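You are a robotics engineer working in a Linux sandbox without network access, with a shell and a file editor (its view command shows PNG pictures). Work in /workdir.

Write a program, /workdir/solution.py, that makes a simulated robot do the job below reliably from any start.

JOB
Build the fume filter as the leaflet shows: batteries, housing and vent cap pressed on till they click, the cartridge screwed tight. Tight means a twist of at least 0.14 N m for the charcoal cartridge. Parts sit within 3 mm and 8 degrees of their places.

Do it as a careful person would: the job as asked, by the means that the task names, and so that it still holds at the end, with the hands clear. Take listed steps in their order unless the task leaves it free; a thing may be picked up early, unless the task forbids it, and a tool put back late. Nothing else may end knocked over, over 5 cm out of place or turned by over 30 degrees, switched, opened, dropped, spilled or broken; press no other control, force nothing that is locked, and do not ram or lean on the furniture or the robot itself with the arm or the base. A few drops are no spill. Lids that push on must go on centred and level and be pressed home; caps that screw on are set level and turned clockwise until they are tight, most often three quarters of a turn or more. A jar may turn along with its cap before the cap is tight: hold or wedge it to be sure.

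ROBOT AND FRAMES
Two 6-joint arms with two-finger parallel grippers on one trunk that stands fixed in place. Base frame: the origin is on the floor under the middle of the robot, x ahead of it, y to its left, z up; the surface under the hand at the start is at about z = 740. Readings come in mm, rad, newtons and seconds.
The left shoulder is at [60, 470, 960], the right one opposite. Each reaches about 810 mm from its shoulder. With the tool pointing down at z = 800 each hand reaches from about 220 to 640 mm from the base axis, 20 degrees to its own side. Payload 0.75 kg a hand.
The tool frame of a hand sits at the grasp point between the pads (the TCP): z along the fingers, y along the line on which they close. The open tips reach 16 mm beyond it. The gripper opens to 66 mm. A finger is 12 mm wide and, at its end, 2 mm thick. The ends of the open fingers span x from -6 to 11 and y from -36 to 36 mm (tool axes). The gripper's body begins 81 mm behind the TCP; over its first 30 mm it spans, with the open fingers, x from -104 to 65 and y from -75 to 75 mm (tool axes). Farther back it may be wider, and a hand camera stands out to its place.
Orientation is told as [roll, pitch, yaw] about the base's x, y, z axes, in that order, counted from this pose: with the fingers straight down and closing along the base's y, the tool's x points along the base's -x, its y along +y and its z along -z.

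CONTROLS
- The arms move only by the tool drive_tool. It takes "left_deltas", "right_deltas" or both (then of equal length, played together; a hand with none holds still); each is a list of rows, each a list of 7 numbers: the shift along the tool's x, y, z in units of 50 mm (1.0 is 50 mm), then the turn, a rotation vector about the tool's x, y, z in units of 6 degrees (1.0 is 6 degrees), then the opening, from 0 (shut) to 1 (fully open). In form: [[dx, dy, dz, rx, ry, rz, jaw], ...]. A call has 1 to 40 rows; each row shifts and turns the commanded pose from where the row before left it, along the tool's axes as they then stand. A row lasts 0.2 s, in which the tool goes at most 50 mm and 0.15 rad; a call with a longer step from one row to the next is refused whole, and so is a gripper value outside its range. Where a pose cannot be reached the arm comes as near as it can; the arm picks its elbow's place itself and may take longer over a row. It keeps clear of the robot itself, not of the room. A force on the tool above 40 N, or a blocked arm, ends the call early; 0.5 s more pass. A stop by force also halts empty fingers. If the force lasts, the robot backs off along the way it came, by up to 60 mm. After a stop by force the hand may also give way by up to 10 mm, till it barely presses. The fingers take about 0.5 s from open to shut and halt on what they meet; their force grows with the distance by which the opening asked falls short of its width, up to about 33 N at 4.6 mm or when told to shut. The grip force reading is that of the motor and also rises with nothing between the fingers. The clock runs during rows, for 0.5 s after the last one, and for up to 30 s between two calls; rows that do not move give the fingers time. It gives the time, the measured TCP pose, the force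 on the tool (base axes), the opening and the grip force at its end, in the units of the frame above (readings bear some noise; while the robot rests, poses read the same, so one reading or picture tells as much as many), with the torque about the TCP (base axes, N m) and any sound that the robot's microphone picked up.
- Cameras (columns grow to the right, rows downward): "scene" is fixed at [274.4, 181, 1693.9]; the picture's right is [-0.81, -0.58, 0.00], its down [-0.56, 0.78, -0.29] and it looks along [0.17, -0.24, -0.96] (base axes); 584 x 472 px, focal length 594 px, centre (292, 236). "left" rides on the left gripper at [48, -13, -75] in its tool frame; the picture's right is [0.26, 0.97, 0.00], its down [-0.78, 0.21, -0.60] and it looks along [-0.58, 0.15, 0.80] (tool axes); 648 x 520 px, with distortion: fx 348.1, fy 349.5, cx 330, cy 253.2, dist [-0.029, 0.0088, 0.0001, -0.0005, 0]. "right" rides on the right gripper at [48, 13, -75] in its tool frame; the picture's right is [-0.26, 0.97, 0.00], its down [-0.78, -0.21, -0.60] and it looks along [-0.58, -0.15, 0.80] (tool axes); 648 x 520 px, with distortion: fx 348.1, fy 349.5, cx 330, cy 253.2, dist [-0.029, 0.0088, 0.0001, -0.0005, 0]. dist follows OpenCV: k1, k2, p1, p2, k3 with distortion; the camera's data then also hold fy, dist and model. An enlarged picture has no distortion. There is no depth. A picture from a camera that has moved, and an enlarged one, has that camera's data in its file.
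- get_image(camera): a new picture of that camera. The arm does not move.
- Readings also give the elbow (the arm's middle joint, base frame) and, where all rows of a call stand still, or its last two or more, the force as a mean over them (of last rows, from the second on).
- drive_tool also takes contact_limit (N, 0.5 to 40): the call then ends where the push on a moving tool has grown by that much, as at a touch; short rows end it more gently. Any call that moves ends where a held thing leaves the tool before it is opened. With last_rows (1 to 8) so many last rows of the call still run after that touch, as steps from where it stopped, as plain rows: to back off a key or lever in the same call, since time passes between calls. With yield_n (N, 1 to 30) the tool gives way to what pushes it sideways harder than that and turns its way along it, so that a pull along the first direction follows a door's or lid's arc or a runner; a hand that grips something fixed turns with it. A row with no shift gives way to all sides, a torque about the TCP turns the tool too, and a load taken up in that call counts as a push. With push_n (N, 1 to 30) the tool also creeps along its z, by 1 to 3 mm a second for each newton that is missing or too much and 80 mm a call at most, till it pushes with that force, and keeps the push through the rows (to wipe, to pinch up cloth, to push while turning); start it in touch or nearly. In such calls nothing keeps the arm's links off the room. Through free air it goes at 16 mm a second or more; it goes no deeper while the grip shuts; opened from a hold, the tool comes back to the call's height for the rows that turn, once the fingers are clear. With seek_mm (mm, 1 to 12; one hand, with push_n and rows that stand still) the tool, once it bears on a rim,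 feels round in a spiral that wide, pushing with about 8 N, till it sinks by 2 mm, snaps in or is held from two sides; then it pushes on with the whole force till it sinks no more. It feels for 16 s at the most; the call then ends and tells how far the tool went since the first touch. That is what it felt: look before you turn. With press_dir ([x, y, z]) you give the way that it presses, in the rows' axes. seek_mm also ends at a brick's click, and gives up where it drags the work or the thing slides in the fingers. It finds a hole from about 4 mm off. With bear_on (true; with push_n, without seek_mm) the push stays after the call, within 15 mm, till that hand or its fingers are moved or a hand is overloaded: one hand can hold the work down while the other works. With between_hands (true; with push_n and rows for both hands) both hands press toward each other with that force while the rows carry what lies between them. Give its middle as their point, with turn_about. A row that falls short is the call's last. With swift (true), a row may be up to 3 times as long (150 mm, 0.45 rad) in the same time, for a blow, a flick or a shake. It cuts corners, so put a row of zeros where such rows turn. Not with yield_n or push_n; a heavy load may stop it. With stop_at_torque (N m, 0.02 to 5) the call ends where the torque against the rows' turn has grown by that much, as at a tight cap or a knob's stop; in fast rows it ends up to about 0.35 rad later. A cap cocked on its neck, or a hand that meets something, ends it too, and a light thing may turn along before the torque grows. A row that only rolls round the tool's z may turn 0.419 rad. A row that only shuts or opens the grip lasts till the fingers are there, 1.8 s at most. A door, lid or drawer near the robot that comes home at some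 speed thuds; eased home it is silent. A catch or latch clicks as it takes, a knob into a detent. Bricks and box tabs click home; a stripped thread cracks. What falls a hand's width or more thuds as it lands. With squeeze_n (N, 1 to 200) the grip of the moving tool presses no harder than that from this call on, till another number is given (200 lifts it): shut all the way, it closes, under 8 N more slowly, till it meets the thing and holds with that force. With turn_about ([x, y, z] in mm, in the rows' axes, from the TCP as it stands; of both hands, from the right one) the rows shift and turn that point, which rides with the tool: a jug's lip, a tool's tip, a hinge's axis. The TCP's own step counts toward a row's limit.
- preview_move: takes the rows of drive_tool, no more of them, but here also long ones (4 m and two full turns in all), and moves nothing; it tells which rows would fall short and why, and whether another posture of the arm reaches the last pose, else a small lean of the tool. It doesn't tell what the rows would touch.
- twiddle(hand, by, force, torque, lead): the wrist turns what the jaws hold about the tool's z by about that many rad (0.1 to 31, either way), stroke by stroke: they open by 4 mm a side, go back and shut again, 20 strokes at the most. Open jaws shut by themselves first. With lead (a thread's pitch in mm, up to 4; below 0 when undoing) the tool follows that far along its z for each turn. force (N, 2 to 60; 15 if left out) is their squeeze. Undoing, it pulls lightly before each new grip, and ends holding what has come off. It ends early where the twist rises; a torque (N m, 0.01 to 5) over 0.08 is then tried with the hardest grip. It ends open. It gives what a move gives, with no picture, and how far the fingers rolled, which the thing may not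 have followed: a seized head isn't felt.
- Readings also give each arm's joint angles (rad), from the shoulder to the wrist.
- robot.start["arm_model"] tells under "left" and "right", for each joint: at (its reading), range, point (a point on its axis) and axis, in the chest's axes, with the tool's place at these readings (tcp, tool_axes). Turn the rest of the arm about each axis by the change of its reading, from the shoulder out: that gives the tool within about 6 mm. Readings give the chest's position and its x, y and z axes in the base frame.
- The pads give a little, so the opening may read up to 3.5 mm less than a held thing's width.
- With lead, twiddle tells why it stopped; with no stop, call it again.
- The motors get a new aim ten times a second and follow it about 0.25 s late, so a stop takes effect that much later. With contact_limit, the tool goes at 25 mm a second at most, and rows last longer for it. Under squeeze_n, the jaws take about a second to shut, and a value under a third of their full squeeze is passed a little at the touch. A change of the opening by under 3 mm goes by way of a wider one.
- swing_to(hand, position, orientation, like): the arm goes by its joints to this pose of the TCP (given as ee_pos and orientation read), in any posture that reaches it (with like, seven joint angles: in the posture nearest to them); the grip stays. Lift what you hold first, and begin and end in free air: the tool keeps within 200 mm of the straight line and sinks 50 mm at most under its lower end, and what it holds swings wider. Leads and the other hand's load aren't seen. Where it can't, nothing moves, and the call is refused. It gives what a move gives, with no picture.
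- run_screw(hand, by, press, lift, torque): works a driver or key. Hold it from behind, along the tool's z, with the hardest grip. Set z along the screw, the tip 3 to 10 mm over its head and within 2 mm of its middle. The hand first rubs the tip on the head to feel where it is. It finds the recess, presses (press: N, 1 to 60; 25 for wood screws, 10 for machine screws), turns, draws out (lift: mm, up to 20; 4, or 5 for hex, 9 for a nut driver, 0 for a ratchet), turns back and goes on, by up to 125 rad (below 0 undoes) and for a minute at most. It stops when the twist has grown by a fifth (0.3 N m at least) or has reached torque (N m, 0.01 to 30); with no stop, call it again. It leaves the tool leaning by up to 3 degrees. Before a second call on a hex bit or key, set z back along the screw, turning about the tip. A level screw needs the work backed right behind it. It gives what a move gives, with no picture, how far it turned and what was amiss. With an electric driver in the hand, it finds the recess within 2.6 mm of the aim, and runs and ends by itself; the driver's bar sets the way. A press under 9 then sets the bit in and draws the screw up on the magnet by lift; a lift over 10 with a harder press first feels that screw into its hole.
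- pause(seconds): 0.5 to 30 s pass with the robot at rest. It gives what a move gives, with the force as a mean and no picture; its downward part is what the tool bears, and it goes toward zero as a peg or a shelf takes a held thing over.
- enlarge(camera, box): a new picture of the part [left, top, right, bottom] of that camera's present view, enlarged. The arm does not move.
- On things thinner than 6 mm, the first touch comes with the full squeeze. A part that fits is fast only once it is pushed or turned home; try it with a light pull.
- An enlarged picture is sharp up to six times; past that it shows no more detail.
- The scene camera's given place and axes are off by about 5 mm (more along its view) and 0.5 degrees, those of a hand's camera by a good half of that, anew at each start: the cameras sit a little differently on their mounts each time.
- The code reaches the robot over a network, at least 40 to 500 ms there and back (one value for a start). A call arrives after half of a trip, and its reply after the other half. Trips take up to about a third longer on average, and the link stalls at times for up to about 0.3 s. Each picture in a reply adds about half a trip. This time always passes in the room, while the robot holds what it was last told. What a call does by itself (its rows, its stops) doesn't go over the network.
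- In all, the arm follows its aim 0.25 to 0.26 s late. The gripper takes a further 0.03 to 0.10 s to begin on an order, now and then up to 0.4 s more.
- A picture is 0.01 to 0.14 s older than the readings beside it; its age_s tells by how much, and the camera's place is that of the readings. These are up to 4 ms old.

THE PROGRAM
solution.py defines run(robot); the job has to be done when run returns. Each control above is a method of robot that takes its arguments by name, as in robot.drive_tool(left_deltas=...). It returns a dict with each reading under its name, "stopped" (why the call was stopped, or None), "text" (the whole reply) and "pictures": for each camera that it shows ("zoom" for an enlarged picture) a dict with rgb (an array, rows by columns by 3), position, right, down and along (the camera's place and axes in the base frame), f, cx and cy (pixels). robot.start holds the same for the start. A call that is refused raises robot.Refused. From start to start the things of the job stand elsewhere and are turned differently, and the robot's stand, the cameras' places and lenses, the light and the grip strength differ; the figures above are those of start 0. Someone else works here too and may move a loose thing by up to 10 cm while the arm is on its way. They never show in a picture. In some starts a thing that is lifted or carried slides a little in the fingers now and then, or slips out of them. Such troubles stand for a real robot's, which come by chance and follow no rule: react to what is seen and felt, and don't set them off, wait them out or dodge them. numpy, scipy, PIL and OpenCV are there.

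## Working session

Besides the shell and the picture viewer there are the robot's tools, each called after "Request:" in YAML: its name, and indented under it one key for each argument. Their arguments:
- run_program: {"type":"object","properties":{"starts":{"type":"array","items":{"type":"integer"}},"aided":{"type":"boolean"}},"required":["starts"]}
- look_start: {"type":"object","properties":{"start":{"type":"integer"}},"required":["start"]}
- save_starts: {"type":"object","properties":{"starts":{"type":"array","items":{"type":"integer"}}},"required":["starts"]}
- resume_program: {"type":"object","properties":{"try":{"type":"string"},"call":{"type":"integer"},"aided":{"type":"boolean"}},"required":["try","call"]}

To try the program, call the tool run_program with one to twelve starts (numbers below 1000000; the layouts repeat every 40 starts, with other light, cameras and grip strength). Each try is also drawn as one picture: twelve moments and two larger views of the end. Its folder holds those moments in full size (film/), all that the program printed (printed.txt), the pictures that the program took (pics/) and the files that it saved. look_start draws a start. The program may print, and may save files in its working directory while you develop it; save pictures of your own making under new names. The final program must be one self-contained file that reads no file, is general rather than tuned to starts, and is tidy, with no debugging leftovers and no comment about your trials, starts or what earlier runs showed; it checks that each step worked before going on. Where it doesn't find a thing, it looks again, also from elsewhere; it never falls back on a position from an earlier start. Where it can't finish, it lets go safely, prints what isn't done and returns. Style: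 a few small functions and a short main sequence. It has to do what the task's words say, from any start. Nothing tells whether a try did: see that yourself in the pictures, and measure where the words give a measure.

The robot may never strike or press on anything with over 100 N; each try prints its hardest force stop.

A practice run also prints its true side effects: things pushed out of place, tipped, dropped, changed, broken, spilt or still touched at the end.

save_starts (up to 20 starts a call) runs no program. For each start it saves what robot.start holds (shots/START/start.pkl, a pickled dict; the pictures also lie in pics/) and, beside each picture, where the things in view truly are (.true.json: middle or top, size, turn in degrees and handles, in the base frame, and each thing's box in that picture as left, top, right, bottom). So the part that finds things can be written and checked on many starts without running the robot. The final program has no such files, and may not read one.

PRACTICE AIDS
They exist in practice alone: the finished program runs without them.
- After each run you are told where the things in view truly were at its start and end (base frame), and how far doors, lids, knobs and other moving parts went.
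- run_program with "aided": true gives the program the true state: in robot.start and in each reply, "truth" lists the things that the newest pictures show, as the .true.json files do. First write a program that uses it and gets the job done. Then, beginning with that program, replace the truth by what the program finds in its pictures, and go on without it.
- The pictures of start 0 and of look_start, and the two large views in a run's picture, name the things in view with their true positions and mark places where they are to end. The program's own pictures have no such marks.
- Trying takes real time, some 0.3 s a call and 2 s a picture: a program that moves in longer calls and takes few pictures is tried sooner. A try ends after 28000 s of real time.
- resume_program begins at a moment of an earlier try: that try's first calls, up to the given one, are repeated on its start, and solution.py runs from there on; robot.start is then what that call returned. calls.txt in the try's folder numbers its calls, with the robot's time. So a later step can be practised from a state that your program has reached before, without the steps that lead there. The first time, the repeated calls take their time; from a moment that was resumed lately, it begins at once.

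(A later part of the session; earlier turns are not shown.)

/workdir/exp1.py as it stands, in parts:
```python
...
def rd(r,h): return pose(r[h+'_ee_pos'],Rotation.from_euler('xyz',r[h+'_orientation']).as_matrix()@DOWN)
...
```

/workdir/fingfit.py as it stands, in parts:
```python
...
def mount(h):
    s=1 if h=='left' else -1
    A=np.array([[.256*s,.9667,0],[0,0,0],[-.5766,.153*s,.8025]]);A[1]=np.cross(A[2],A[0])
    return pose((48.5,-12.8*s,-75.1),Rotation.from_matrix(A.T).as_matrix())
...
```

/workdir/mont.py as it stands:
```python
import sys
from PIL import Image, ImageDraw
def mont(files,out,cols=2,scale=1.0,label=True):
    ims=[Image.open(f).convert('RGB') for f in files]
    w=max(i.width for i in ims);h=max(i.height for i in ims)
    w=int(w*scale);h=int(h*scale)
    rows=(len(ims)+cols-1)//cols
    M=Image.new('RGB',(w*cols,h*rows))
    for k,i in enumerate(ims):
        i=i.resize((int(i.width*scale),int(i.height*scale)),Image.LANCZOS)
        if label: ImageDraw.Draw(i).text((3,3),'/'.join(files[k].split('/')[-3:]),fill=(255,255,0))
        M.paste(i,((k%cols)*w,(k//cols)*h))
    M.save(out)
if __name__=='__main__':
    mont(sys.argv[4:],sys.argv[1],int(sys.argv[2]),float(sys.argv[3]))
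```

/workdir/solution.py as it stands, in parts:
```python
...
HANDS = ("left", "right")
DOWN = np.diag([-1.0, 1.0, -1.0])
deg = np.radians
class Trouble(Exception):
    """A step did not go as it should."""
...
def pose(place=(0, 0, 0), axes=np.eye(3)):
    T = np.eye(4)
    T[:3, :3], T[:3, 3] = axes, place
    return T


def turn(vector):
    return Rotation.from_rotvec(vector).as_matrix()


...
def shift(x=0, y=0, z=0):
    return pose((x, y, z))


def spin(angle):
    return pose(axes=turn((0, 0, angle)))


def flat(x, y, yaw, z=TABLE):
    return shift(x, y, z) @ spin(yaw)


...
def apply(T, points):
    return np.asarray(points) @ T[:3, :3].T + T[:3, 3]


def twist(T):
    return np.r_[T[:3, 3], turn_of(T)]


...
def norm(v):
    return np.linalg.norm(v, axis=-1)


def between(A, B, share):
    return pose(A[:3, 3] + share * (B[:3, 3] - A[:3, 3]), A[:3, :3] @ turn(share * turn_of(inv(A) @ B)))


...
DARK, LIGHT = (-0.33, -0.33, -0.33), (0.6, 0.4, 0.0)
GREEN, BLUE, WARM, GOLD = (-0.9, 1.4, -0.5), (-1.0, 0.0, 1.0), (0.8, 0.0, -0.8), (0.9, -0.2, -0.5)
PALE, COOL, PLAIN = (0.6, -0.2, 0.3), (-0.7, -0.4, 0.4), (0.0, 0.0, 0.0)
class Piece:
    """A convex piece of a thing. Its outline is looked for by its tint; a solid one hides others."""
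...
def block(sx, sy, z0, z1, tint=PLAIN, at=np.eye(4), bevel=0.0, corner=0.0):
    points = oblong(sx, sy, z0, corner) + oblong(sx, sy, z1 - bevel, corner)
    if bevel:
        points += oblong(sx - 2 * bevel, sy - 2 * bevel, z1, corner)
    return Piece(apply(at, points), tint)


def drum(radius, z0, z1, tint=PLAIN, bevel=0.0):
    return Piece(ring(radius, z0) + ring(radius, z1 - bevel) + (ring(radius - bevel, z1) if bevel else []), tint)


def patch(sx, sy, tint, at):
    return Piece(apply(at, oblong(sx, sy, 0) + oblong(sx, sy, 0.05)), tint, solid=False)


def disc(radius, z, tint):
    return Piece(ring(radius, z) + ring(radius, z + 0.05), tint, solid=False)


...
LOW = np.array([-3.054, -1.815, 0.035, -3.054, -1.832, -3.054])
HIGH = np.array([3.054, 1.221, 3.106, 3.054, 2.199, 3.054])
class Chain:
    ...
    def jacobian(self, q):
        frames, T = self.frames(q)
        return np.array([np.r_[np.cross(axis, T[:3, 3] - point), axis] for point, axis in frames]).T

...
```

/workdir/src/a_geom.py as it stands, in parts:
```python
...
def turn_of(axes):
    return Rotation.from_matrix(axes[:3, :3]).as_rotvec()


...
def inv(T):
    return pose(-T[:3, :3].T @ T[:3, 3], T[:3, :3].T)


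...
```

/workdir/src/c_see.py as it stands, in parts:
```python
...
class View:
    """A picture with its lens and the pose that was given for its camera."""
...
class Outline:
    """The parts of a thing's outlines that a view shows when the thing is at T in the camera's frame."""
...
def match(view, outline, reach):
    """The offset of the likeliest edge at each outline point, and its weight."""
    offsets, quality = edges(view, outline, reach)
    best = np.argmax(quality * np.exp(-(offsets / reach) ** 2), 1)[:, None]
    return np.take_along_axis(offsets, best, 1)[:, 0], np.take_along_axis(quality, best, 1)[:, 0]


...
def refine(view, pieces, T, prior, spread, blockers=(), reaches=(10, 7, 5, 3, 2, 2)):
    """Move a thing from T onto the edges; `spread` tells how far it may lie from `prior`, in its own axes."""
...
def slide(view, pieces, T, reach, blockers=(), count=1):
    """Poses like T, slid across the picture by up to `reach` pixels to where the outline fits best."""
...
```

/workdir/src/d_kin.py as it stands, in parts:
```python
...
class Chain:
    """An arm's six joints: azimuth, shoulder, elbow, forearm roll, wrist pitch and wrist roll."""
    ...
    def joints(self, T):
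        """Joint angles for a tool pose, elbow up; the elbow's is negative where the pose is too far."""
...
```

View /workdir/tmp/a.png

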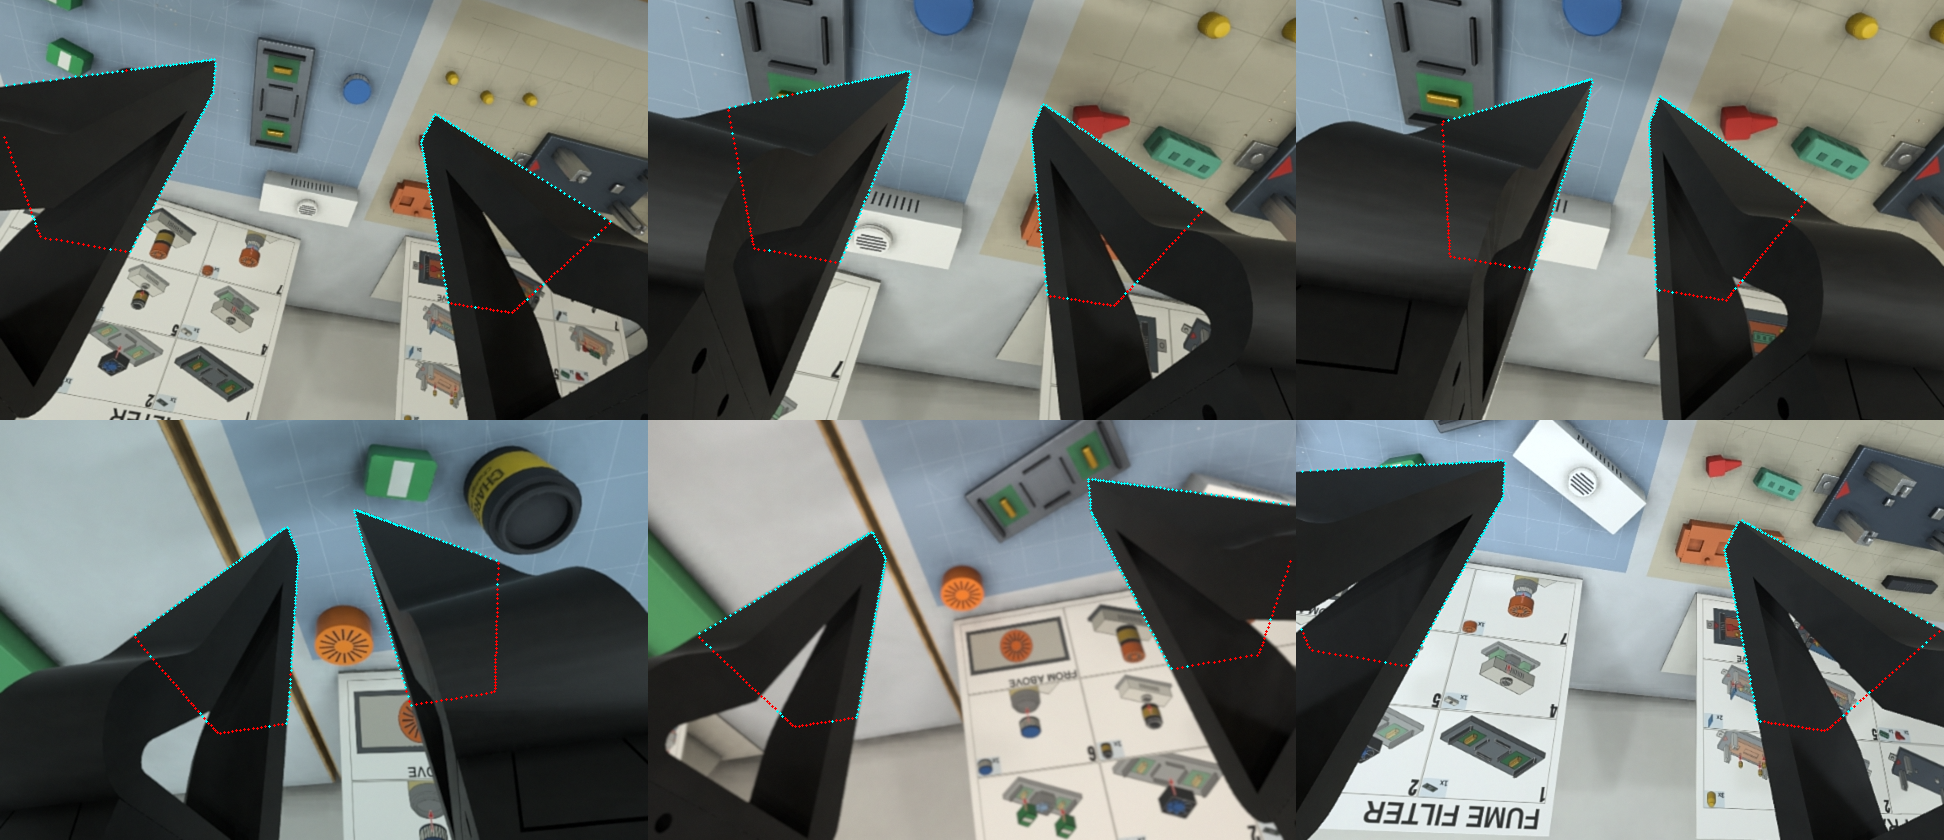

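```bash
cd /workdir; cat > an1.py <<'EOF'
from dimfit import *
import glob
exec(open('src/d_kin.py').read());exec(open('exp1.py').read())
np.set_printoptions(precision=1,suppress=True,linewidth=250)
c=Chain((60,470,960),-1)
im=np.full((600,1500,3),255,'u1')
for i,d in enumerate(sorted(glob.glob('runs/*/log.pkl'))[-3:]):
    L=pickle.load(open(d,'rb'))
    S=[l for l in L if l[0] in('sweep','step','wait')]
    qc=np.array([c.joints(l[2]) for l in S]);qm=np.array([c.joints(rd(l[3],'left')) for l in S]);qr=np.array([np.array(l[3]['left_joint angles'])[[0,1,3,4,5,6]] for l in S])
    print(d,'ik-read',(qm-qr).mean(0)*1e3,(qm-qr).std(0)*1e3)
    for j in range(6):
        X=j*250+np.arange(len(S))*3.7;Y=i*200+100
        for g in (-20,-10,0,10,20): cv2.line(im,(j*250,Y-3*g),(j*250+240,Y-3*g),(200,200,200) if g else (0,0,0))
        cv2.polylines(im,[np.c_[X,Y-3e3*(qc-qr)[:,j]].astype('i4')],False,(255,0,0),2);cv2.polylines(im,[np.c_[X,Y-1e3*(qc-qc[0])[:,j]].astype('i4')],False,(0,0,255))
    for l in L:
        if l[0]=='press':
            T=rd(l[3],'left');print(round(l[2][2,3]),T[:3,3]-l[2][:3,3],round(T[2,3],1),np.degrees(turn_of(T@inv(l[2]))),l[3]['left_contact_force'],l[3]['left_wrist_torque'],((c.joints(l[2])-c.joints(T))*1e3).round())
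cv2.imwrite('tmp/a.png',im)
EOF
python3 an1.py
```

```text
runs/005_start0/log.pkl ik-read [-0.1  0.1  0.3 -0.  -1.1  1. ] [0.6 0.8 1.1 0.9 1.1 0.9]
770 [ 2.7 -0.6  6.9] 776.9 [-0.4 -0.   0.1] [2.4, -2.0, 3.2] [0.12, 0.15, 0.0] [  5.   8.   9.  -4. -11.   4.]
765 [ 2.3 -0.2  6.9] 771.9 [-0.3 -0.1  0.1] [-1.7, 0.7, 3.3] [0.14, 0.14, -0.01] [ 4. 10.  4. -2. -9.  2.]
760 [0.8 0.5 4.4] 764.4 [ 0.   0.2 -0. ] [-4.6, 5.7, 3.0] [0.15, 0.14, 0.01] [  3.   5.   5.  -3. -13.   4.]
755 [-0.1 -0.   4. ] 759.0 [ 0.   0.2 -0. ] [-3.2, 6.3, 2.9] [0.16, 0.15, 0.0] [  1.   5.   4.  -3. -11.   3.]
750 [ 0.  -0.7  5.8] 755.8 [-0.1  0.1 -0. ] [-11.1, 16.3, 6.8] [-0.03, 0.06, -0.01] [  0.   7.   6.  -2. -13.   2.]
745 [ 0.2 -1.  10.7] 755.7 [-0.1  0.1 -0. ] [-9.9, 15.0, 11.1] [0.21, 0.25, -0.04] [  0.  15.   8.  -2. -23.   2.]
740 [ 1.3 -2.4 15.8] 755.8 [-0.2  0.1  0. ] [-13.2, 20.2, 16.0] [0.15, 0.17, -0.01] [  1.  19.  17.  -4. -33.   2.]
735 [ 1.4 -2.7 20.8] 755.8 [-0.3 -0.   0. ] [-7.2, 10.1, 22.7] [0.54, 0.47, 0.02] [  0.  29.  14.  -3. -39.   1.]
730 [ 1.7 -2.9 25.8] 755.8 [-0.4 -0.1  0. ] [-14.0, 19.8, 28.0] [0.63, 0.57, -0.01] [  0.  39.  14.  -3. -46.   1.]
725 [ 0.6 -5.5 31. ] 756.0 [-0.7 -0.2 -0.1] [1.9, -2.1, -1.1] [-0.21, -0.07, -0.01] [ -3.  47.  15.  -4. -50.   0.]
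runs/005_start4/log.pkl ik-read [-0.1 -0.2  0.4 -0.1 -0.9  1. ] [0.7 0.8 0.9 1.  1.1 0.9]
770 [ 2.  -3.2  7.3] 777.3 [-0.5 -0.6 -0.1] [1.9, -1.3, 3.2] [0.14, 0.23, 0.02] [-2. 14.  5.  2. -5. -2.]
765 [ 1.5 -2.5  5.5] 770.5 [-0.3 -0.4 -0.1] [-1.1, 0.8, 2.5] [0.17, 0.18, 0.04] [-2. 10.  5.  1. -6. -1.]
760 [ 1.6 -2.5  5.5] 765.5 [-0.4 -0.5 -0.1] [-1.4, 1.0, 3.2] [0.16, 0.22, 0.03] [-2. 11.  4.  1. -3. -1.]
755 [ 1.2 -2.3  5.2] 760.2 [-0.3 -0.4 -0.1] [-1.4, 0.5, 3.5] [0.14, 0.22, 0.11] [-2. 10.  3.  1. -4. -1.]
750 [ 1.2 -2.2  6. ] 756.0 [-0.3 -0.4 -0.1] [-2.9, 3.3, 7.0] [0.12, 0.18, 0.04] [-2. 12.  2.  1. -6. -1.]
745 [ 1.4 -2.3 10.8] 755.8 [-0.3 -0.4 -0.1] [-5.8, 6.4, 18.3] [0.29, 0.37, 0.04] [ -2.  23.   3.   1. -17.  -1.]
740 [ 1.5 -2.3 15.7] 755.7 [-0.3 -0.4 -0.1] [-9.7, 9.5, 26.5] [0.41, 0.43, 0.06] [ -2.  35.   2.   1. -28.  -1.]
735 [ 2.8 -1.4 21.1] 756.1 [-0.2 -0.6 -0.3] [-2.5, 3.1, 0.8] [-0.15, -0.19, -0.1] [ -0.  47.   2.   8. -39.  -1.]
runs/005_start5/log.pkl ik-read [ 0.  -0.2  0.8 -0.1 -1.5  0.8] [0.6 0.8 1.1 0.8 1.2 0.9]
770 [ 2.4 -3.4  8.3] 778.3 [-0.7 -0.4  0. ] [1.2, -1.2, 2.6] [0.17, 0.12, 0.0] [-0. 15.  7. -7. -8.  4.]
765 [ 2.4 -3.1  7.4] 772.4 [-0.7 -0.3 -0.1] [0.5, -0.4, 3.0] [0.12, 0.1, 0.0] [ 0. 13.  8. -7. -8.  7.]
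760 [ 2.7 -3.2  6.6] 766.6 [-0.7 -0.4  0. ] [1.0, -0.5, 2.9] [0.12, 0.12, -0.02] [ 1. 11.  7. -7. -4.  5.]
755 [ 2.2 -2.6  5.7] 760.7 [-0.6 -0.3  0. ] [-0.6, 1.2, 2.6] [0.17, 0.11, -0.01] [ 1. 10.  6. -7. -5.  6.]
750 [ 1.9 -2.2  5.1] 755.1 [-0.6 -0.3  0. ] [-1.5, 1.2, 3.2] [0.14, 0.09, -0.02] [ 1. 10.  3. -7. -2.  6.]
745 [ 2.2 -2.3  9.1] 754.1 [-0.6 -0.3  0. ] [-3.8, 4.9, 12.5] [0.23, 0.31, -0.03] [  1.  18.   4.  -7. -11.   6.]
740 [ 2.4 -2.3 14. ] 754.0 [-0.6 -0.3  0. ] [-8.6, 7.3, 21.3] [0.33, 0.43, 0.0] [  2.  29.   4.  -7. -22.   7.]
735 [ 2.5 -2.2 18.9] 753.9 [-0.7 -0.4  0. ] [-9.6, 8.8, 28.5] [0.48, 0.52, -0.03] [  2.  42.   0.  -7. -29.   7.]
730 [ 1.3 -3.8 24.4] 754.4 [-0.7 -0.3  0.1] [-1.0, 1.4, -0.1] [-0.07, -0.02, 0.05] [ -2.  54.   0. -10. -43.   4.]
```

View /workdir/tmp/a.png

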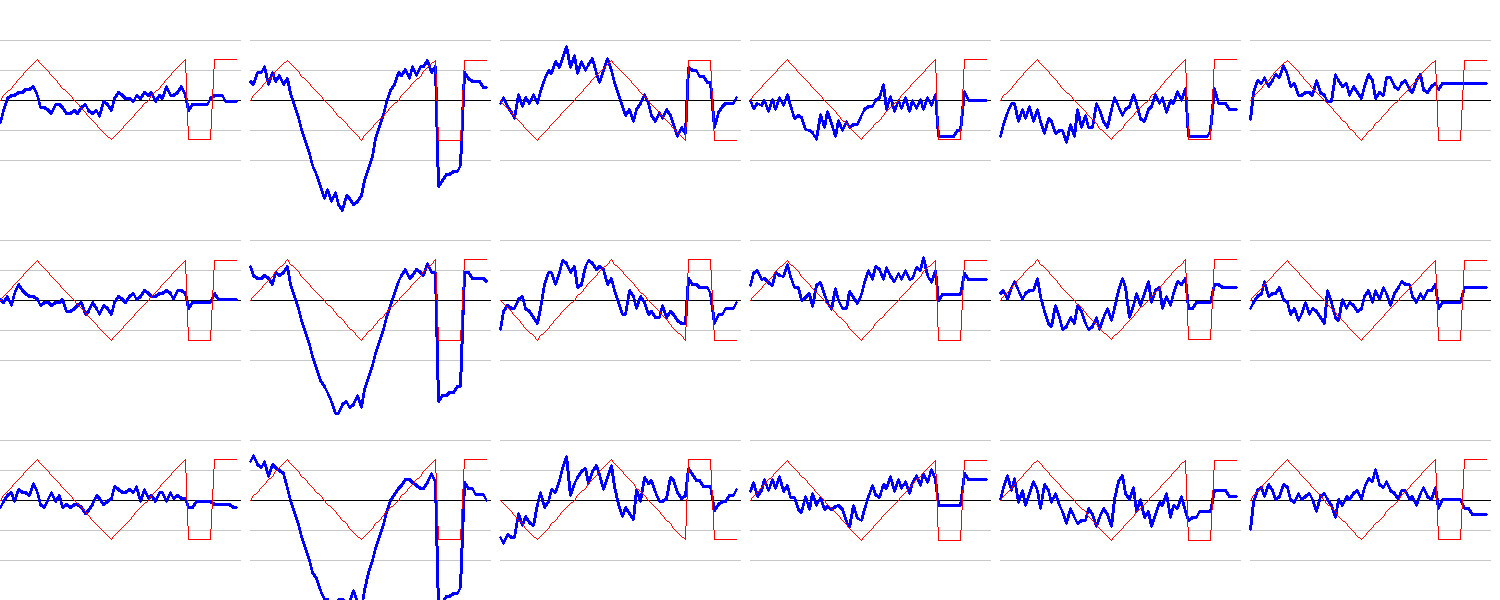

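```bash
cd /workdir
cat > src/b_parts.py <<'EOF'


# ---------------------------------------------------------------- the parts, each with its origin under its middle

def chassis_shape():
    pieces = [block(152, 68, 0, 10, bevel=1)]
    for end in (spin(0), spin(np.pi)):
        pieces += [patch(30, 38, GREEN, end @ shift(45, 0, 10.1)),
                   block(6.8, 21.8, 10, 17, GOLD, end @ shift(45), bevel=1.3),
                   block(3.9, 49.1, 10, 20.7, DARK, end @ shift(64.7), bevel=1.6)]
    return pieces + [block(2.85, 29.7, 10, 15.8, DARK, spin(k * np.pi / 2) @ shift(22), bevel=1) for k in range(4)]


def housing_shape():
    upright = pose(axes=turn((np.pi / 2, 0, 0)))
    grille = [patch(n, 1.95, DARK, shift(0, 4 * k, 39)) for k, n in zip(range(-2, 3), (18, 24, 25, 24, 18))]
    vents = [patch(1.95, 15, DARK, spin(a) @ shift(6 * k, -28, 15) @ upright) for k in range(-5, 6) for a in (0, np.pi)]
    return [block(140, 56, 0, 30.2, LIGHT), drum(16, 30, 38.9, bevel=1.2)] + grille + vents


def cap_shape():
    return [drum(25, 0, 25, WARM)] + [patch(13, 2, DARK, spin(k * np.pi / 8) @ shift(14.5, 0, 25)) for k in range(16)]


def finger_shape(opening):
    tip = [(x, y, 16.0) for x in (-1.42, 8.92) for y in (0.06, 0.66)]
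    root = [(x, y, -30.0) for x in (-17.56, 17.61) for y in (4.44, 22.49)]
    knuckle = [(x, y, z) for x, z in ((-17.6, -29), (21, -27), (33, -44), (34, -80), (-36, -80)) for y in (4.4, 36)]
    return [Piece((np.array(points) + (0, opening / 2, 0)) * (1, side, 1), tint)
            for points, tint in ((tip + root, DARK), (knuckle, PLAIN)) for side in (1, -1)]


SHAPES = {
    "chassis": chassis_shape(),
    "fan": [block(40, 40, 1, 20, DARK, corner=3.2)],
    "battery": [block(26, 40, 0, 21.8, GREEN, bevel=0.65, corner=3.3), patch(22, 12, PALE, shift(z=21.8))],
    "housing": housing_shape(),
    "cartridge": [drum(25, 0, 50, DARK, 0.8), drum(21.2, 50, 56.5, DARK, 1), disc(25.05, 11.6, WARM), disc(25.05, 38.5, COOL)],
    "dust filter": [drum(17, 17.8, 20, BLUE, 0.5), drum(16.7, 3, 17.8), drum(17, 1, 3, BLUE)],
    "vent cap": cap_shape(),
}
EOF
cat > src/e_arm.py <<'EOF'


# ---------------------------------------------------------------- moving an arm

STICTION = np.array([2.0, 20.0, 7.5, 3.5, 3.5, 2.0]) * 1e-3
SAG = np.array([0.0, -11.0, 2.0, 0.0, -1.0, 0.0]) * 1e-3
STIFFNESS = np.array([300.0, 310.0, 310.0, 120.0, 120.0, 120.0]) * 1e3
ROW_UNITS = np.r_[[50.0] * 3, [deg(6)] * 3]
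OPEN = 66.0


class Arm:
    """One arm. Its methods speak of where the tool truly is, as its camera last measured against the readings."""

    def __init__(self, robot, hand):
        self.robot, self.hand = robot, hand
        shoulder = np.add(robot.start["arm_model"][hand]["point"][1], robot.start["chest position"])
        self.chain = Chain(shoulder, -1 if hand == "left" else 1)
        self.slack_place, self.slack_axes, self.sag = np.zeros(3), np.eye(3), SAG.copy()
        self.jaw, self.sounds = OPEN, ""
        self.take(robot.start)
        self.aim = self.read
        self.mount = inv(self.read) @ View(robot.start["pictures"][hand]).pose

    def take(self, reply):
        axes = Rotation.from_euler("xyz", reply[self.hand + "_orientation"]).as_matrix() @ DOWN
        self.read, self.reply = pose(reply[self.hand + "_ee_pos"], axes), reply
        self.width = reply[self.hand + "_gripper_width"]

    @property
    def tool(self):
        return pose(self.read[:3, 3] + self.slack_place, self.slack_axes @ self.read[:3, :3])

    def fix(self, tool):
        self.slack_place, self.slack_axes = tool[:3, 3] - self.read[:3, 3], tool[:3, :3] @ self.read[:3, :3].T

    def joints(self, tool):
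        return self.chain.joints(pose(tool[:3, 3] - self.slack_place, self.slack_axes.T @ tool[:3, :3]))

    def drive(self, aims, **options):
        """Send commanded poses, one a row. Returns whether all of them ran."""
        for first in range(0, len(aims), 40):
            part = [self.aim] + aims[first:first + 40]
            rows = [[*map(float, twist(inv(a) @ b) / ROW_UNITS), self.jaw / OPEN] for a, b in zip(part, part[1:])]
            self.take(self.robot.drive_tool(**{self.hand + "_deltas": rows}, **options))
            self.aim = self.read if self.reply["stopped"] else part[-1]
            DEBUG_reply(self)
            if self.reply["stopped"]:
                return False
        return True

    def follow(self, path, press=0.0, relax=True, **options):
        """Run through joint angles, each led by its joint's friction; then push down by `press` newtons, or rest."""
        path = np.array([self.chain.joints(self.read), *path])
        if path[:, 2].min() < 0:
            raise Trouble(f"the {self.hand} arm does not reach there")
        lead = STICTION * np.tanh(np.diff(path, axis=0) / 1e-3)
        aims = list(path[1:] + self.sag + lead)
        if press:
            give = -press * self.chain.jacobian(path[-1])[2] / STIFFNESS
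            aims += [aims[-1] + give * share for share in np.linspace(0, 1, int(press / 3) + 2)[1:]]
        aims += [aims[-1]] * 2 + ([path[-1] + self.sag] if relax and not press else [])
        poses = [self.aim]
        for q in aims:
            T = self.chain.tool(np.clip(q, LOW, HIGH))
            count = int(np.max(norm(twist(inv(poses[-1]) @ T).reshape(2, 3)) / (48, 0.145))) + 1
            poses += [between(poses[-1], T, (k + 1) / count) for k in range(count)]
        return self.drive(poses[1:], **options)

    def line(self, goal, step=12.0):
        start = self.tool
        count = int(np.max(norm(twist(inv(start) @ goal).reshape(2, 3)) / (step, 0.1))) + 1
        return [self.joints(between(start, goal, (k + 1) / count)) for k in range(count)]

    def move(self, goal, step=12.0):
        """Go straight through free air, and learn from the miss how the joints sag."""
        if not self.follow(self.line(goal, step)):
            raise Trouble(f"the {self.hand} arm was stopped: {self.reply['stopped']}")
        self.sag += 0.5 * np.clip(self.joints(goal) - self.chain.joints(self.read), -0.008, 0.008)

    def sweep(self, goal):
        """Go by the joints, with the height changing evenly."""
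        a, b = self.chain.joints(self.read), self.joints(goal)
        count = int(max(norm(goal[:3, 3] - self.tool[:3, 3]) / 32, norm(b - a) / 0.14)) + 2
        path = []
        for share in 0.5 - 0.5 * np.cos(np.linspace(0, np.pi, count + 3)[1:]):
            T = self.chain.tool(a + share * (b - a))
            T[2, 3] = max(T[2, 3], self.read[2, 3] + share * (goal[2, 3] - self.tool[2, 3]))
            q = self.chain.joints(T)
            path.append(q if q[2] > 0 else a + share * (b - a))
        if not self.follow(path):
            raise Trouble(f"the {self.hand} arm was stopped: {self.reply['stopped']}")

    def grip(self, opening):
        self.jaw = float(np.clip(opening, 0, OPEN))
        self.drive([self.aim] * 2)

    def view(self):
        return View(self.robot.get_image(camera=self.hand)["pictures"][self.hand])

    def fingers(self):
        return finger_shape(self.width), inv(self.mount), 1.5

    def calibrate(self, view):
        """Find how the camera sits on its mount, from the fingers in its picture."""
        given, tips = inv(self.mount), finger_shape(self.width)
        fits = [refine(view, tips, given @ shift(x, 0, z), given, [2.5] * 3 + [0.004] * 3, reaches=(30, 20, 12, 8, 5, 3, 2, 2))
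                for x, z in ((0, 0), (3, 3), (-3, -3), (3, -3), (-3, 3))]
        T, score = max(fits, key=lambda fit: fit[1])
        self.mount = inv(T)
        return score
EOF
cat > src/y_debug.py <<'EOF'


import pickle, time
np.set_printoptions(precision=1, suppress=True, linewidth=200)
KNOWN = ("clock", "left_", "right_", "chest", "left joints", "right joints", "stops so far")
LOG = []
def DEBUG_reply(arm):
    extra = [l for l in arm.reply["text"].split("\n") if not l.startswith(KNOWN)]
    if extra: print("      >>", arm.reply["clock"], arm.hand, extra)
def DEBUG_draw(view, items, name):
    im = view.rgb.astype("u1")
    for pieces, T, blockers in items:
        o = Outline(view, pieces, T, blockers)
        if len(o.points) == 0: continue
        off, q = match(view, o, 2)
        for p, f, w in zip(o.pixels, off, q):
            cv2.circle(im, tuple(int(x) for x in np.rint(p)), 1, (0, 255, 255) if w > 0 and abs(f) < 1.3 else (255, 0, 0), -1)
    LOG.append(name)
    cv2.imwrite("d%03d_%s.jpg" % (len(LOG), name.replace(" ", "_")), im[..., ::-1])
def show(T):
    v = twist(T); return "[%.1f %.1f %.1f | %.1f %.1f %.1f]" % (*v[:3], *np.degrees(v[3:]))
EOF
cat > exp2.py <<'EOF'
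NAMES={'filter chassis':'chassis','filter fan':'fan','battery pack':'battery','filter housing':'housing','charcoal cartridge':'cartridge','dust filter':'dust filter','vent cap':'vent cap'}
TIPS={'fan':9,'battery':7,'housing':10,'cartridge':28,'dust filter':9,'vent cap':8}
TOP={'fan':20,'battery':22,'housing':40,'cartridge':57,'dust filter':20,'vent cap':25}
def moved(pieces,T): return [Piece(apply(T,p.points),p.tint,p.solid) for p in pieces]
def locate(arm,view,pieces,W,blockers,reach=60,name=''):
    G=inv(arm.tool@arm.mount)@W;sp=[12,12,12,.06,.06,.06]
    c=[x[1] for x in slide(view,pieces,G,reach,blockers,count=3)]+[G]
    T,sc=max((refine(view,pieces,x,G,sp,blockers) for x in c),key=lambda x:x[1])
    arm.fix(W@inv(T)@inv(arm.mount))
    return T,sc
def held(arm,view,kind,H):
    G=inv(arm.mount)@H;sp=[4,4,4,.06,.06,.06];bl=[arm.fingers()]
    c=[x[1] for x in slide(view,SHAPES[kind],G,24,bl,count=2)]+[G]
    T,sc=max((refine(view,SHAPES[kind],x,G,sp,bl) for x in c),key=lambda x:x[1])
    return arm.mount@T,sc
def pick(arm,kind,W,yaw):
    G=spin(yaw)@shift(3.75,0,TIPS[kind]+16)@pose(axes=DOWN);goal=W@G
    arm.jaw=OPEN
    arm.move(pose(np.r_[arm.tool[:2,3],900],arm.tool[:3,:3]),25);arm.sweep(pose(np.r_[goal[:2,3],900],goal[:3,:3]))
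    for k,h in enumerate((45,8,8)):
        hov=shift(z=TOP[kind]-TIPS[kind]+h)@goal
        arm.move(hov,20);v=arm.view();T,sc=locate(arm,v,SHAPES[kind],W,[arm.fingers()])
        print('  pick',kind,round(sc,2),show(inv(hov)@arm.tool),'slack',arm.slack_place,np.degrees(turn_of(arm.slack_axes)))
    DEBUG_draw(v,[(SHAPES[kind],T,[arm.fingers()])],'pick '+kind)
    arm.move(goal,8);print('  at',show(inv(goal)@arm.tool));arm.grip(0);arm.grip(0);print('  width',arm.width,arm.reply[arm.hand+'_grasp_force'])
    H=inv(arm.tool)@W
    arm.move(shift(z=15)@arm.tool);v=arm.view();H2,sc=held(arm,v,kind,H);print('  held',round(sc,2),show(inv(H)@H2),show(G@H2),arm.width)
    DEBUG_draw(v,[(SHAPES[kind],inv(arm.mount)@H2,[arm.fingers()])],'held '+kind)
    return H2
def place(arm,kind,H,base,B,seat,first,press,off=np.eye(4)):
    arm.move(pose(np.r_[arm.tool[:2,3],900],arm.tool[:3,:3]),25);goal=B@seat@inv(H);arm.sweep(pose(np.r_[goal[:2,3],900],goal[:3,:3]))
    def look(tag):
        nonlocal H
        v=arm.view();H,s1=held(arm,v,kind,H);bl=[arm.fingers(),(SHAPES[kind],inv(arm.mount)@H,1.)]
        T,s2=locate(arm,v,base,B,bl);rel=inv(B@seat)@arm.tool@H
        print('  ',tag,kind,round(s1,2),round(s2,2),show(rel),'H',show(pose(axes=DOWN)@H),'slack',arm.slack_place,np.degrees(turn_of(arm.slack_axes)),arm.reply[arm.hand+'_contact_force'],arm.width)
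        DEBUG_draw(v,[(SHAPES[kind],inv(arm.mount)@H,[arm.fingers()]),(base,T,bl)],tag+' '+kind)
        return rel
    for k,h in enumerate((30,5,4,4,4,4)):
        arm.move(B@seat@off@shift(z=first+h)@inv(H),12);rel=look('hover')
        e=twist(inv(off)@rel)
        if k>0 and norm(e[:2])<.6 and norm(e[3:])<deg(1): break
    arm.follow(arm.line(B@seat@off@inv(H),3),press=2);look('down')
    for f in press:
        arm.follow([arm.chain.joints(arm.read)+[0,.002,0,0,0,0]],press=f);look('press%d'%f)
    arm.follow([arm.chain.joints(arm.read)]);arm.grip(arm.width+12);arm.move(shift(z=40)@arm.tool)
    print([ (t['name'],t['centre'],t['yaw'],t['tilt'],t['foot_top_z']) for t in robot_truth(arm) if NAMES.get(t['name']) in (kind,'chassis')])
def robot_truth(arm): return arm.robot.get_image(camera=arm.hand)['truth']
def run(robot):
    A={h:Arm(robot,h) for h in HANDS}
    for h,a in A.items():
        print(a.calibrate(View(robot.start['pictures'][h])),show(a.mount))
        a.sweep(flat(250,400 if h=='left' else -400,0,1000)@pose(axes=DOWN))
    W={}
    for t in robot.get_image(camera='scene')['truth']:
        if t['name'] in NAMES: W.setdefault(NAMES[t['name']],[]).append(flat(*t['centre'][:2],deg(t['yaw'])))
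    B=W['chassis'][0];L=A['left'];R=A['right']
    # start 5: chassis yaw -177
    H=pick(L,'fan',W['fan'][0],0);place(L,'fan',H,SHAPES['chassis'],B,shift(z=10)@spin(np.pi),6,[6])
    base=SHAPES['chassis']+moved(SHAPES['fan'],shift(z=10))
    L.move(shift(z=80)@L.tool,25);L.sweep(flat(250,400,0,1000)@pose(axes=DOWN))
    b=sorted(W['battery'],key=lambda T:T[0,3])
    H=pick(R,'battery',b[0],0);place(R,'battery',H,base,B,shift(45,0,10)@spin(np.pi),7,[6,12,18,24])
    base=base+moved(SHAPES['battery'],shift(45,0,10))
    H=pick(R,'battery',b[1],0);place(R,'battery',H,base,B,shift(-45,0,10)@spin(np.pi),7,[6,12,18,24])
EOF
cat src/{a_geom,b_parts,c_see,d_kin,e_arm,y_debug}.py exp2.py > solution.py; python3 -c "import solution"
```

```text
(no output)
```

Request:
run_program:
  starts: [5]
  aided: true

```text
start 5: the program crashed; ended at 172 s after 90 calls; force stops 0; side effects: fume cell0 is still touched; picture: runs/006_start5/film.png
truly, at the start (base frame, mm): filter chassis middle [405.0, 26.0, 750.0], turned -177.0 degrees; filter fan middle [360.0, 108.0, 750.0], turned -7.0 degrees; dust filter middle [501.0, 174.0, 750.0], turned -68.0 degrees; battery pack middle [518.0, -98.0, 751.0], turned -9.0 degrees; battery pack middle [418.0, -103.0, 751.0], turned 68.0 degrees; filter housing middle [506.0, 289.0, 760.0], turned 76.0 degrees; charcoal cartridge middle [320.0, -78.0, 768.0], turned -65.0 degrees; vent cap middle [535.0, -8.0, 752.0], turned -1.0 degrees; locating cone middle [338.0, 387.0, 748.0], turned 90.0 degrees; locating cone middle [350.0, 441.0, 748.0], turned 90.0 degrees
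truly, at the end (base frame, mm): filter chassis middle [405.0, 26.0, 750.0], turned -177.0 degrees; filter fan middle [404.0, 26.0, 761.0], turned 3.0 degrees; dust filter middle [501.0, 174.0, 750.0], turned -68.0 degrees; battery pack middle [521.0, -97.0, 896.0], turned -9.0 degrees; battery pack middle [360.0, 24.0, 762.0], turned 3.0 degrees; filter housing middle [506.0, 289.0, 760.0], turned 76.0 degrees; charcoal cartridge middle [320.0, -78.0, 768.0], turned -65.0 degrees; vent cap middle [535.0, -8.0, 752.0], turned -1.0 degrees; locating cone middle [338.0, 387.0, 748.0], turned 90.0 degrees; locating cone middle [350.0, 441.0, 748.0], turned 90.0 degrees; locating cone middle [338.0, 495.0, 748.0], turned 90.0 degrees; filter leaflet middle [710.0, 118.0, 873.0], turned -92.0 degrees; pouring gate middle [430.0, 403.0, 749.0], turned -70.0 degrees; printed tram middle [438.0, 475.0, 751.0], turned -98.0 degrees; parting bed middle [533.0, 455.0, 751.0], turned -87.0 degrees; scrap tray middle [496.0, -505.0, 753.0], turned 0.0 degrees
] 39.0
   down battery 0.92 0.77 [-0.4 0.1 3.8 | 0.1 0.1 0.1] H [-4.0 0.1 -23.2 | 0.4 0.3 -0.0] slack [ 1.5 -4.2  1.8] [0.2 2.2 1.1] [-9.8, -17.2, 10.1] 39.0
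      >> 126.6 right ['heard: snap']
   press6 battery 0.94 0.76 [-0.5 0.0 1.9 | -0.3 0.5 0.1] H [-4.1 0.1 -23.2 | 0.3 0.4 -0.1] slack [ 1.7 -4.1  2. ] [0.2 2.3 1. ] [-9.2, -17.9, 8.8] 39.0
   press12 battery 0.93 0.76 [-0.5 0.0 1.4 | -0.4 0.5 0.0] H [-4.1 0.1 -23.2 | 0.3 0.4 -0.1] slack [ 1.5 -4.1  2. ] [0.3 2.2 1.1] [0.1, 0.1, 17.5] 39.0
   press18 battery 0.95 0.75 [-0.5 0.0 1.4 | -0.2 0.4 0.1] H [-4.1 0.1 -23.2 | 0.4 0.4 -0.0] slack [ 1.4 -4.   2.1] [0.2 2.2 1.1] [1.4, 2.3, 19.1] 39.0
   press24 battery 0.95 0.77 [-0.5 0.0 1.2 | 0.3 0.4 0.0] H [-4.1 0.2 -23.0 | 0.8 0.3 -0.1] slack [ 1.4 -4.   2. ] [0.1 2.2 1.1] [3.2, 2.6, 22.9] 39.0
[('filter chassis', [405.0, 26.0, 750.0], -177.0, 0, [740.0, 761.0]), ('battery pack', [518.0, -98.0, 751.0], -9.0, 0, [740.0, 762.0]), ('battery pack', [360.0, 24.0, 762.0], 3.0, 0, [751.0, 773.0])]
  pick battery 1.0 [0.4 2.1 -2.7 | -0.5 -0.1 -0.4] slack [ 0.7 -2.8  2.7] [0.4 2.  1.3]
  pick battery 0.99 [-1.0 1.7 0.5 | -0.2 0.1 0.2] slack [ 0.8 -2.8  1.5] [0.4 2.1 1.2]
  pick battery 0.99 [2.2 -2.0 10.6 | 0.3 0.6 -0.0] slack [ 0.5 -2.9  0.3] [0.4 2.2 1.2]
  at [0.9 3.1 -4.0 | -0.5 -0.3 0.1]
  width 39.0 29.0
  held 0.99 [0.3 2.8 -0.6 | 0.8 -0.6 -0.0] [1.5 0.0 -3.8 | 0.2 -0.2 0.1] 39.0
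      >> 171.7 right ['right hand out of reach, approached as far as the arm can: row 1 (row 1: the arm is stretched; short by 6.0 mm and 0.017 rad)']
Traceback (most recent call last):
  File "solution.py", line 572, in run
    H=pick(R,'battery',b[1],0);place(R,'battery',H,base,B,shift(-45,0,10)@spin(np.pi),7,[6,12,18,24])
                               ~~~~~^^^^^^^^^^^^^^^^^^^^^^^^^^^^^^^^^^^^^^^^^^^^^^^^^^^^^^^^^^^^^^^^^
  File "solution.py", line 547, in place
    arm.move(B@seat@off@shift(z=first+h)@inv(H),12);rel=look('hover')
    ~~~~~~~~^^^^^^^^^^^^^^^^^^^^^^^^^^^^^^^^^^^^^^^
  File "solution.py", line 452, in move
    if not self.follow(self.line(goal, step)):
           ~~~~~~~~~~~^^^^^^^^^^^^^^^^^^^^^^^
  File "solution.py", line 431, in follow
    raise Trouble(f"the {self.hand} arm does not reach there")
<run_path>.Trouble: the right arm does not reach there
```

```bash
cd /workdir; head -42 runs/006_start5/printed.txt; cat > m.sh <<'EOF'
#!/bin/bash
# m.sh run cols scale pattern...
d=$1; c=$2; s=$3; shift 3; f=""
for p in "$@"; do f="$f $(ls runs/$d/$p)"; done
python3 mont.py tmp/a.png $c $s $f
EOF
chmod +x m.sh; ls runs/006_start5/*.jpg | xargs -n1 basename | tr '\n' ' '; ./m.sh 006_start5 3 0.8 'd002*' 'd003*' 'd007*' '*held_bat*' '*press24*'
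```

```text
0.985126793384552 [48.9 -14.0 -78.4 | -31.2 -24.0 72.4]
0.9947389364242554 [49.2 12.1 -71.2 | -25.6 -33.2 101.2]
  pick fan 0.99 [1.5 3.5 -0.6 | 2.1 2.0 -4.7] slack [0.  2.5 1.8] [-2.1  2.4  4.6]
  pick fan 1.0 [-0.5 2.6 0.0 | 0.0 0.5 -0.5] slack [0.6 3.  2. ] [-2.2  2.7  5.1]
  pick fan 1.0 [-0.4 -1.0 -0.3 | 0.1 -0.1 -0.0] slack [0.8 3.2 1.4] [-2.1  2.8  4.9]
  at [1.3 0.3 1.6 | -0.3 0.4 0.3]
  width 38.9 29.3
  held 1.0 [0.7 -0.2 -0.0 | -0.3 0.1 -0.0] [1.1 -0.1 1.0 | -0.4 -0.1 0.1] 38.9
   hover fan 0.97 1.0 [1.2 -2.3 43.4 | -0.3 -0.5 -0.9] H [-2.6 -0.1 -24.1 | -0.4 -0.3 0.1] slack [0.2 3.3 1.6] [-2.   3.   4.2] [-3.1, 4.4, 0.4] 38.9
   hover fan 0.49 0.99 [-2.1 -2.0 4.3 | -0.8 -0.0 0.1] H [-4.7 -2.9 -26.7 | -1.4 -0.3 -0.1] slack [0.8 3.8 1.1] [-2.1  2.9  4.5] [1.8, -2.8, -0.3] 38.9
   hover fan 0.71 1.0 [3.8 2.9 13.4 | 0.0 -0.2 -0.1] H [-2.4 -0.0 -24.3 | -0.9 -0.6 -0.3] slack [0.9 3.8 1.3] [-2.2  3.1  4.4] [-1.8, 4.3, -0.6] 38.9
   hover fan 0.65 1.0 [-1.6 -1.2 13.7 | 0.4 -0.5 0.1] H [-4.7 -1.1 -21.5 | -0.4 -0.7 -0.0] slack [ 0.1  3.3 -0.1] [-2.   2.8  4.4] [3.4, -4.1, 0.1] 38.9
   hover fan 0.59 1.0 [-0.9 -1.0 8.6 | -1.6 2.2 -0.2] H [-3.9 -1.5 -22.1 | -2.2 1.0 -0.4] slack [0.9 3.3 1.6] [-2.1  2.9  4.5] [-5.8, 7.1, -0.6] 38.9
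   hover fan 0.66 1.0 [-0.6 -1.1 11.1 | -2.8 2.2 2.0] H [-4.7 -2.8 -19.5 | -5.0 3.2 1.6] slack [0.5 3.9 1. ] [-2.3  3.   4.4] [-2.3, 2.7, 0.4] 38.9
   down fan 0.57 0.99 [-0.3 -1.9 7.8 | -0.9 -0.6 0.4] H [-3.6 -1.6 -18.2 | -5.5 3.0 1.9] slack [0.2 4.4 0.1] [-2.1  2.9  4.4] [-7.3, 10.2, 11.8] 38.9
   press6 fan 0.59 0.98 [-5.6 -3.6 7.2 | -2.1 -1.6 -0.6] H [-8.9 -3.5 -18.1 | -6.8 2.1 1.0] slack [0.1 4.5 0. ] [-2.2  2.9  4.5] [0.2, 1.2, 11.4] 38.9
[('filter chassis', [405.0, 26.0, 750.0], -177.0, 0, [740.0, 761.0]), ('filter fan', [404.0, 26.0, 761.0], 3.0, 0, [751.0, 771.0])]
  pick battery 1.0 [2.3 -0.9 -1.5 | -1.8 0.5 -0.1] slack [ 0.4 -3.6  1.6] [0.5 1.9 0.1]
  pick battery 0.99 [-1.6 -0.4 1.7 | -0.1 0.7 0.2] slack [ 1.1 -3.3  0.9] [-0.   2.1 -0.1]
  pick battery 0.98 [0.2 0.9 2.6 | -0.1 0.1 -0.1] slack [ 0.9 -3.6  0.8] [ 0.   2.2 -0.1]
  at [0.1 0.4 -1.2 | 0.0 -0.0 -0.2]
  width 39.0 28.8
  held 1.0 [-0.0 1.2 -0.3 | 0.2 -0.6 -0.0] [0.4 -0.1 -1.0 | 0.2 -0.5 -0.0] 39.0
   hover battery 0.95 0.94 [1.5 -0.3 38.9 | 0.9 0.4 1.4] H [-3.7 0.3 -23.7 | 1.0 -0.1 0.1] slack [ 1.9 -4.7  1.9] [0.3 2.3 1.1] [5.9, 8.9, -0.7] 39.0
   hover battery 0.92 0.9 [1.5 0.7 15.1 | -0.6 0.1 -0.1] H [-3.9 0.2 -23.3 | 0.7 0.0 0.0] slack [ 2.  -4.2  2.3] [0.1 2.4 1.1] [-7.5, -12.9, -0.6] 39.0
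   hover battery 0.86 0.82 [-0.1 -0.1 9.0 | -0.3 0.2 -0.2] H [-4.0 0.1 -23.2 | 0.4 0.1 -0.0] slack [ 2.1 -4.3  2.3] [0.1 2.3 1.1] [-6.4, -10.6, -2.4] 39.0
   down battery 0.92 0.77 [-0.4 0.1 3.8 | 0.1 0.1 0.1] H [-4.0 0.1 -23.2 | 0.4 0.3 -0.0] slack [ 1.5 -4.2  1.8] [0.2 2.2 1.1] [-9.8, -17.2, 10.1] 39.0
      >> 126.6 right ['heard: snap']
   press6 battery 0.94 0.76 [-0.5 0.0 1.9 | -0.3 0.5 0.1] H [-4.1 0.1 -23.2 | 0.3 0.4 -0.1] slack [ 1.7 -4.1  2. ] [0.2 2.3 1. ] [-9.2, -17.9, 8.8] 39.0
   press12 battery 0.93 0.76 [-0.5 0.0 1.4 | -0.4 0.5 0.0] H [-4.1 0.1 -23.2 | 0.3 0.4 -0.1] slack [ 1.5 -4.1  2. ] [0.3 2.2 1.1] [0.1, 0.1, 17.5] 39.0
   press18 battery 0.95 0.75 [-0.5 0.0 1.4 | -0.2 0.4 0.1] H [-4.1 0.1 -23.2 | 0.4 0.4 -0.0] slack [ 1.4 -4.   2.1] [0.2 2.2 1.1] [1.4, 2.3, 19.1] 39.0
   press24 battery 0.95 0.77 [-0.5 0.0 1.2 | 0.3 0.4 0.0] H [-4.1 0.2 -23.0 | 0.8 0.3 -0.1] slack [ 1.4 -4.   2. ] [0.1 2.2 1.1] [3.2, 2.6, 22.9] 39.0
[('filter chassis', [405.0, 26.0, 750.0], -177.0, 0, [740.0, 761.0]), ('battery pack', [518.0, -98.0, 751.0], -9.0, 0, [740.0, 762.0]), ('battery pack', [360.0, 24.0, 762.0], 3.0, 0, [751.0, 773.0])]
  pick battery 1.0 [0.4 2.1 -2.7 | -0.5 -0.1 -0.4] slack [ 0.7 -2.8  2.7] [0.4 2.  1.3]
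  pick battery 0.99 [-1.0 1.7 0.5 | -0.2 0.1 0.2] slack [ 0.8 -2.8  1.5] [0.4 2.1 1.2]
  pick battery 0.99 [2.2 -2.0 10.6 | 0.3 0.6 -0.0] slack [ 0.5 -2.9  0.3] [0.4 2.2 1.2]
  at [0.9 3.1 -4.0 | -0.5 -0.3 0.1]
  width 39.0 29.0
  held 0.99 [0.3 2.8 -0.6 | 0.8 -0.6 -0.0] [1.5 0.0 -3.8 | 0.2 -0.2 0.1] 39.0
      >> 171.7 right ['right hand out of reach, approached as far as the arm can: row 1 (row 1: the arm is stretched; short by 6.0 mm and 0.017 rad)']
Traceback (most recent call last):
d001_pick_fan.jpg d002_held_fan.jpg d003_hover_fan.jpg d004_hover_fan.jpg d005_hover_fan.jpg d006_hover_fan.jpg d007_hover_fan.jpg d008_hover_fan.jpg d009_down_fan.jpg d010_press6_fan.jpg d011_pick_battery.jpg d012_held_battery.jpg d013_hover_battery.jpg d014_hover_battery.jpg d015_hover_battery.jpg d016_down_battery.jpg d017_press6_battery.jpg d018_press12_battery.jpg d019_press18_battery.jpg d020_press24_battery.jpg d021_pick_battery.jpg d022_held_battery.jpg 
```

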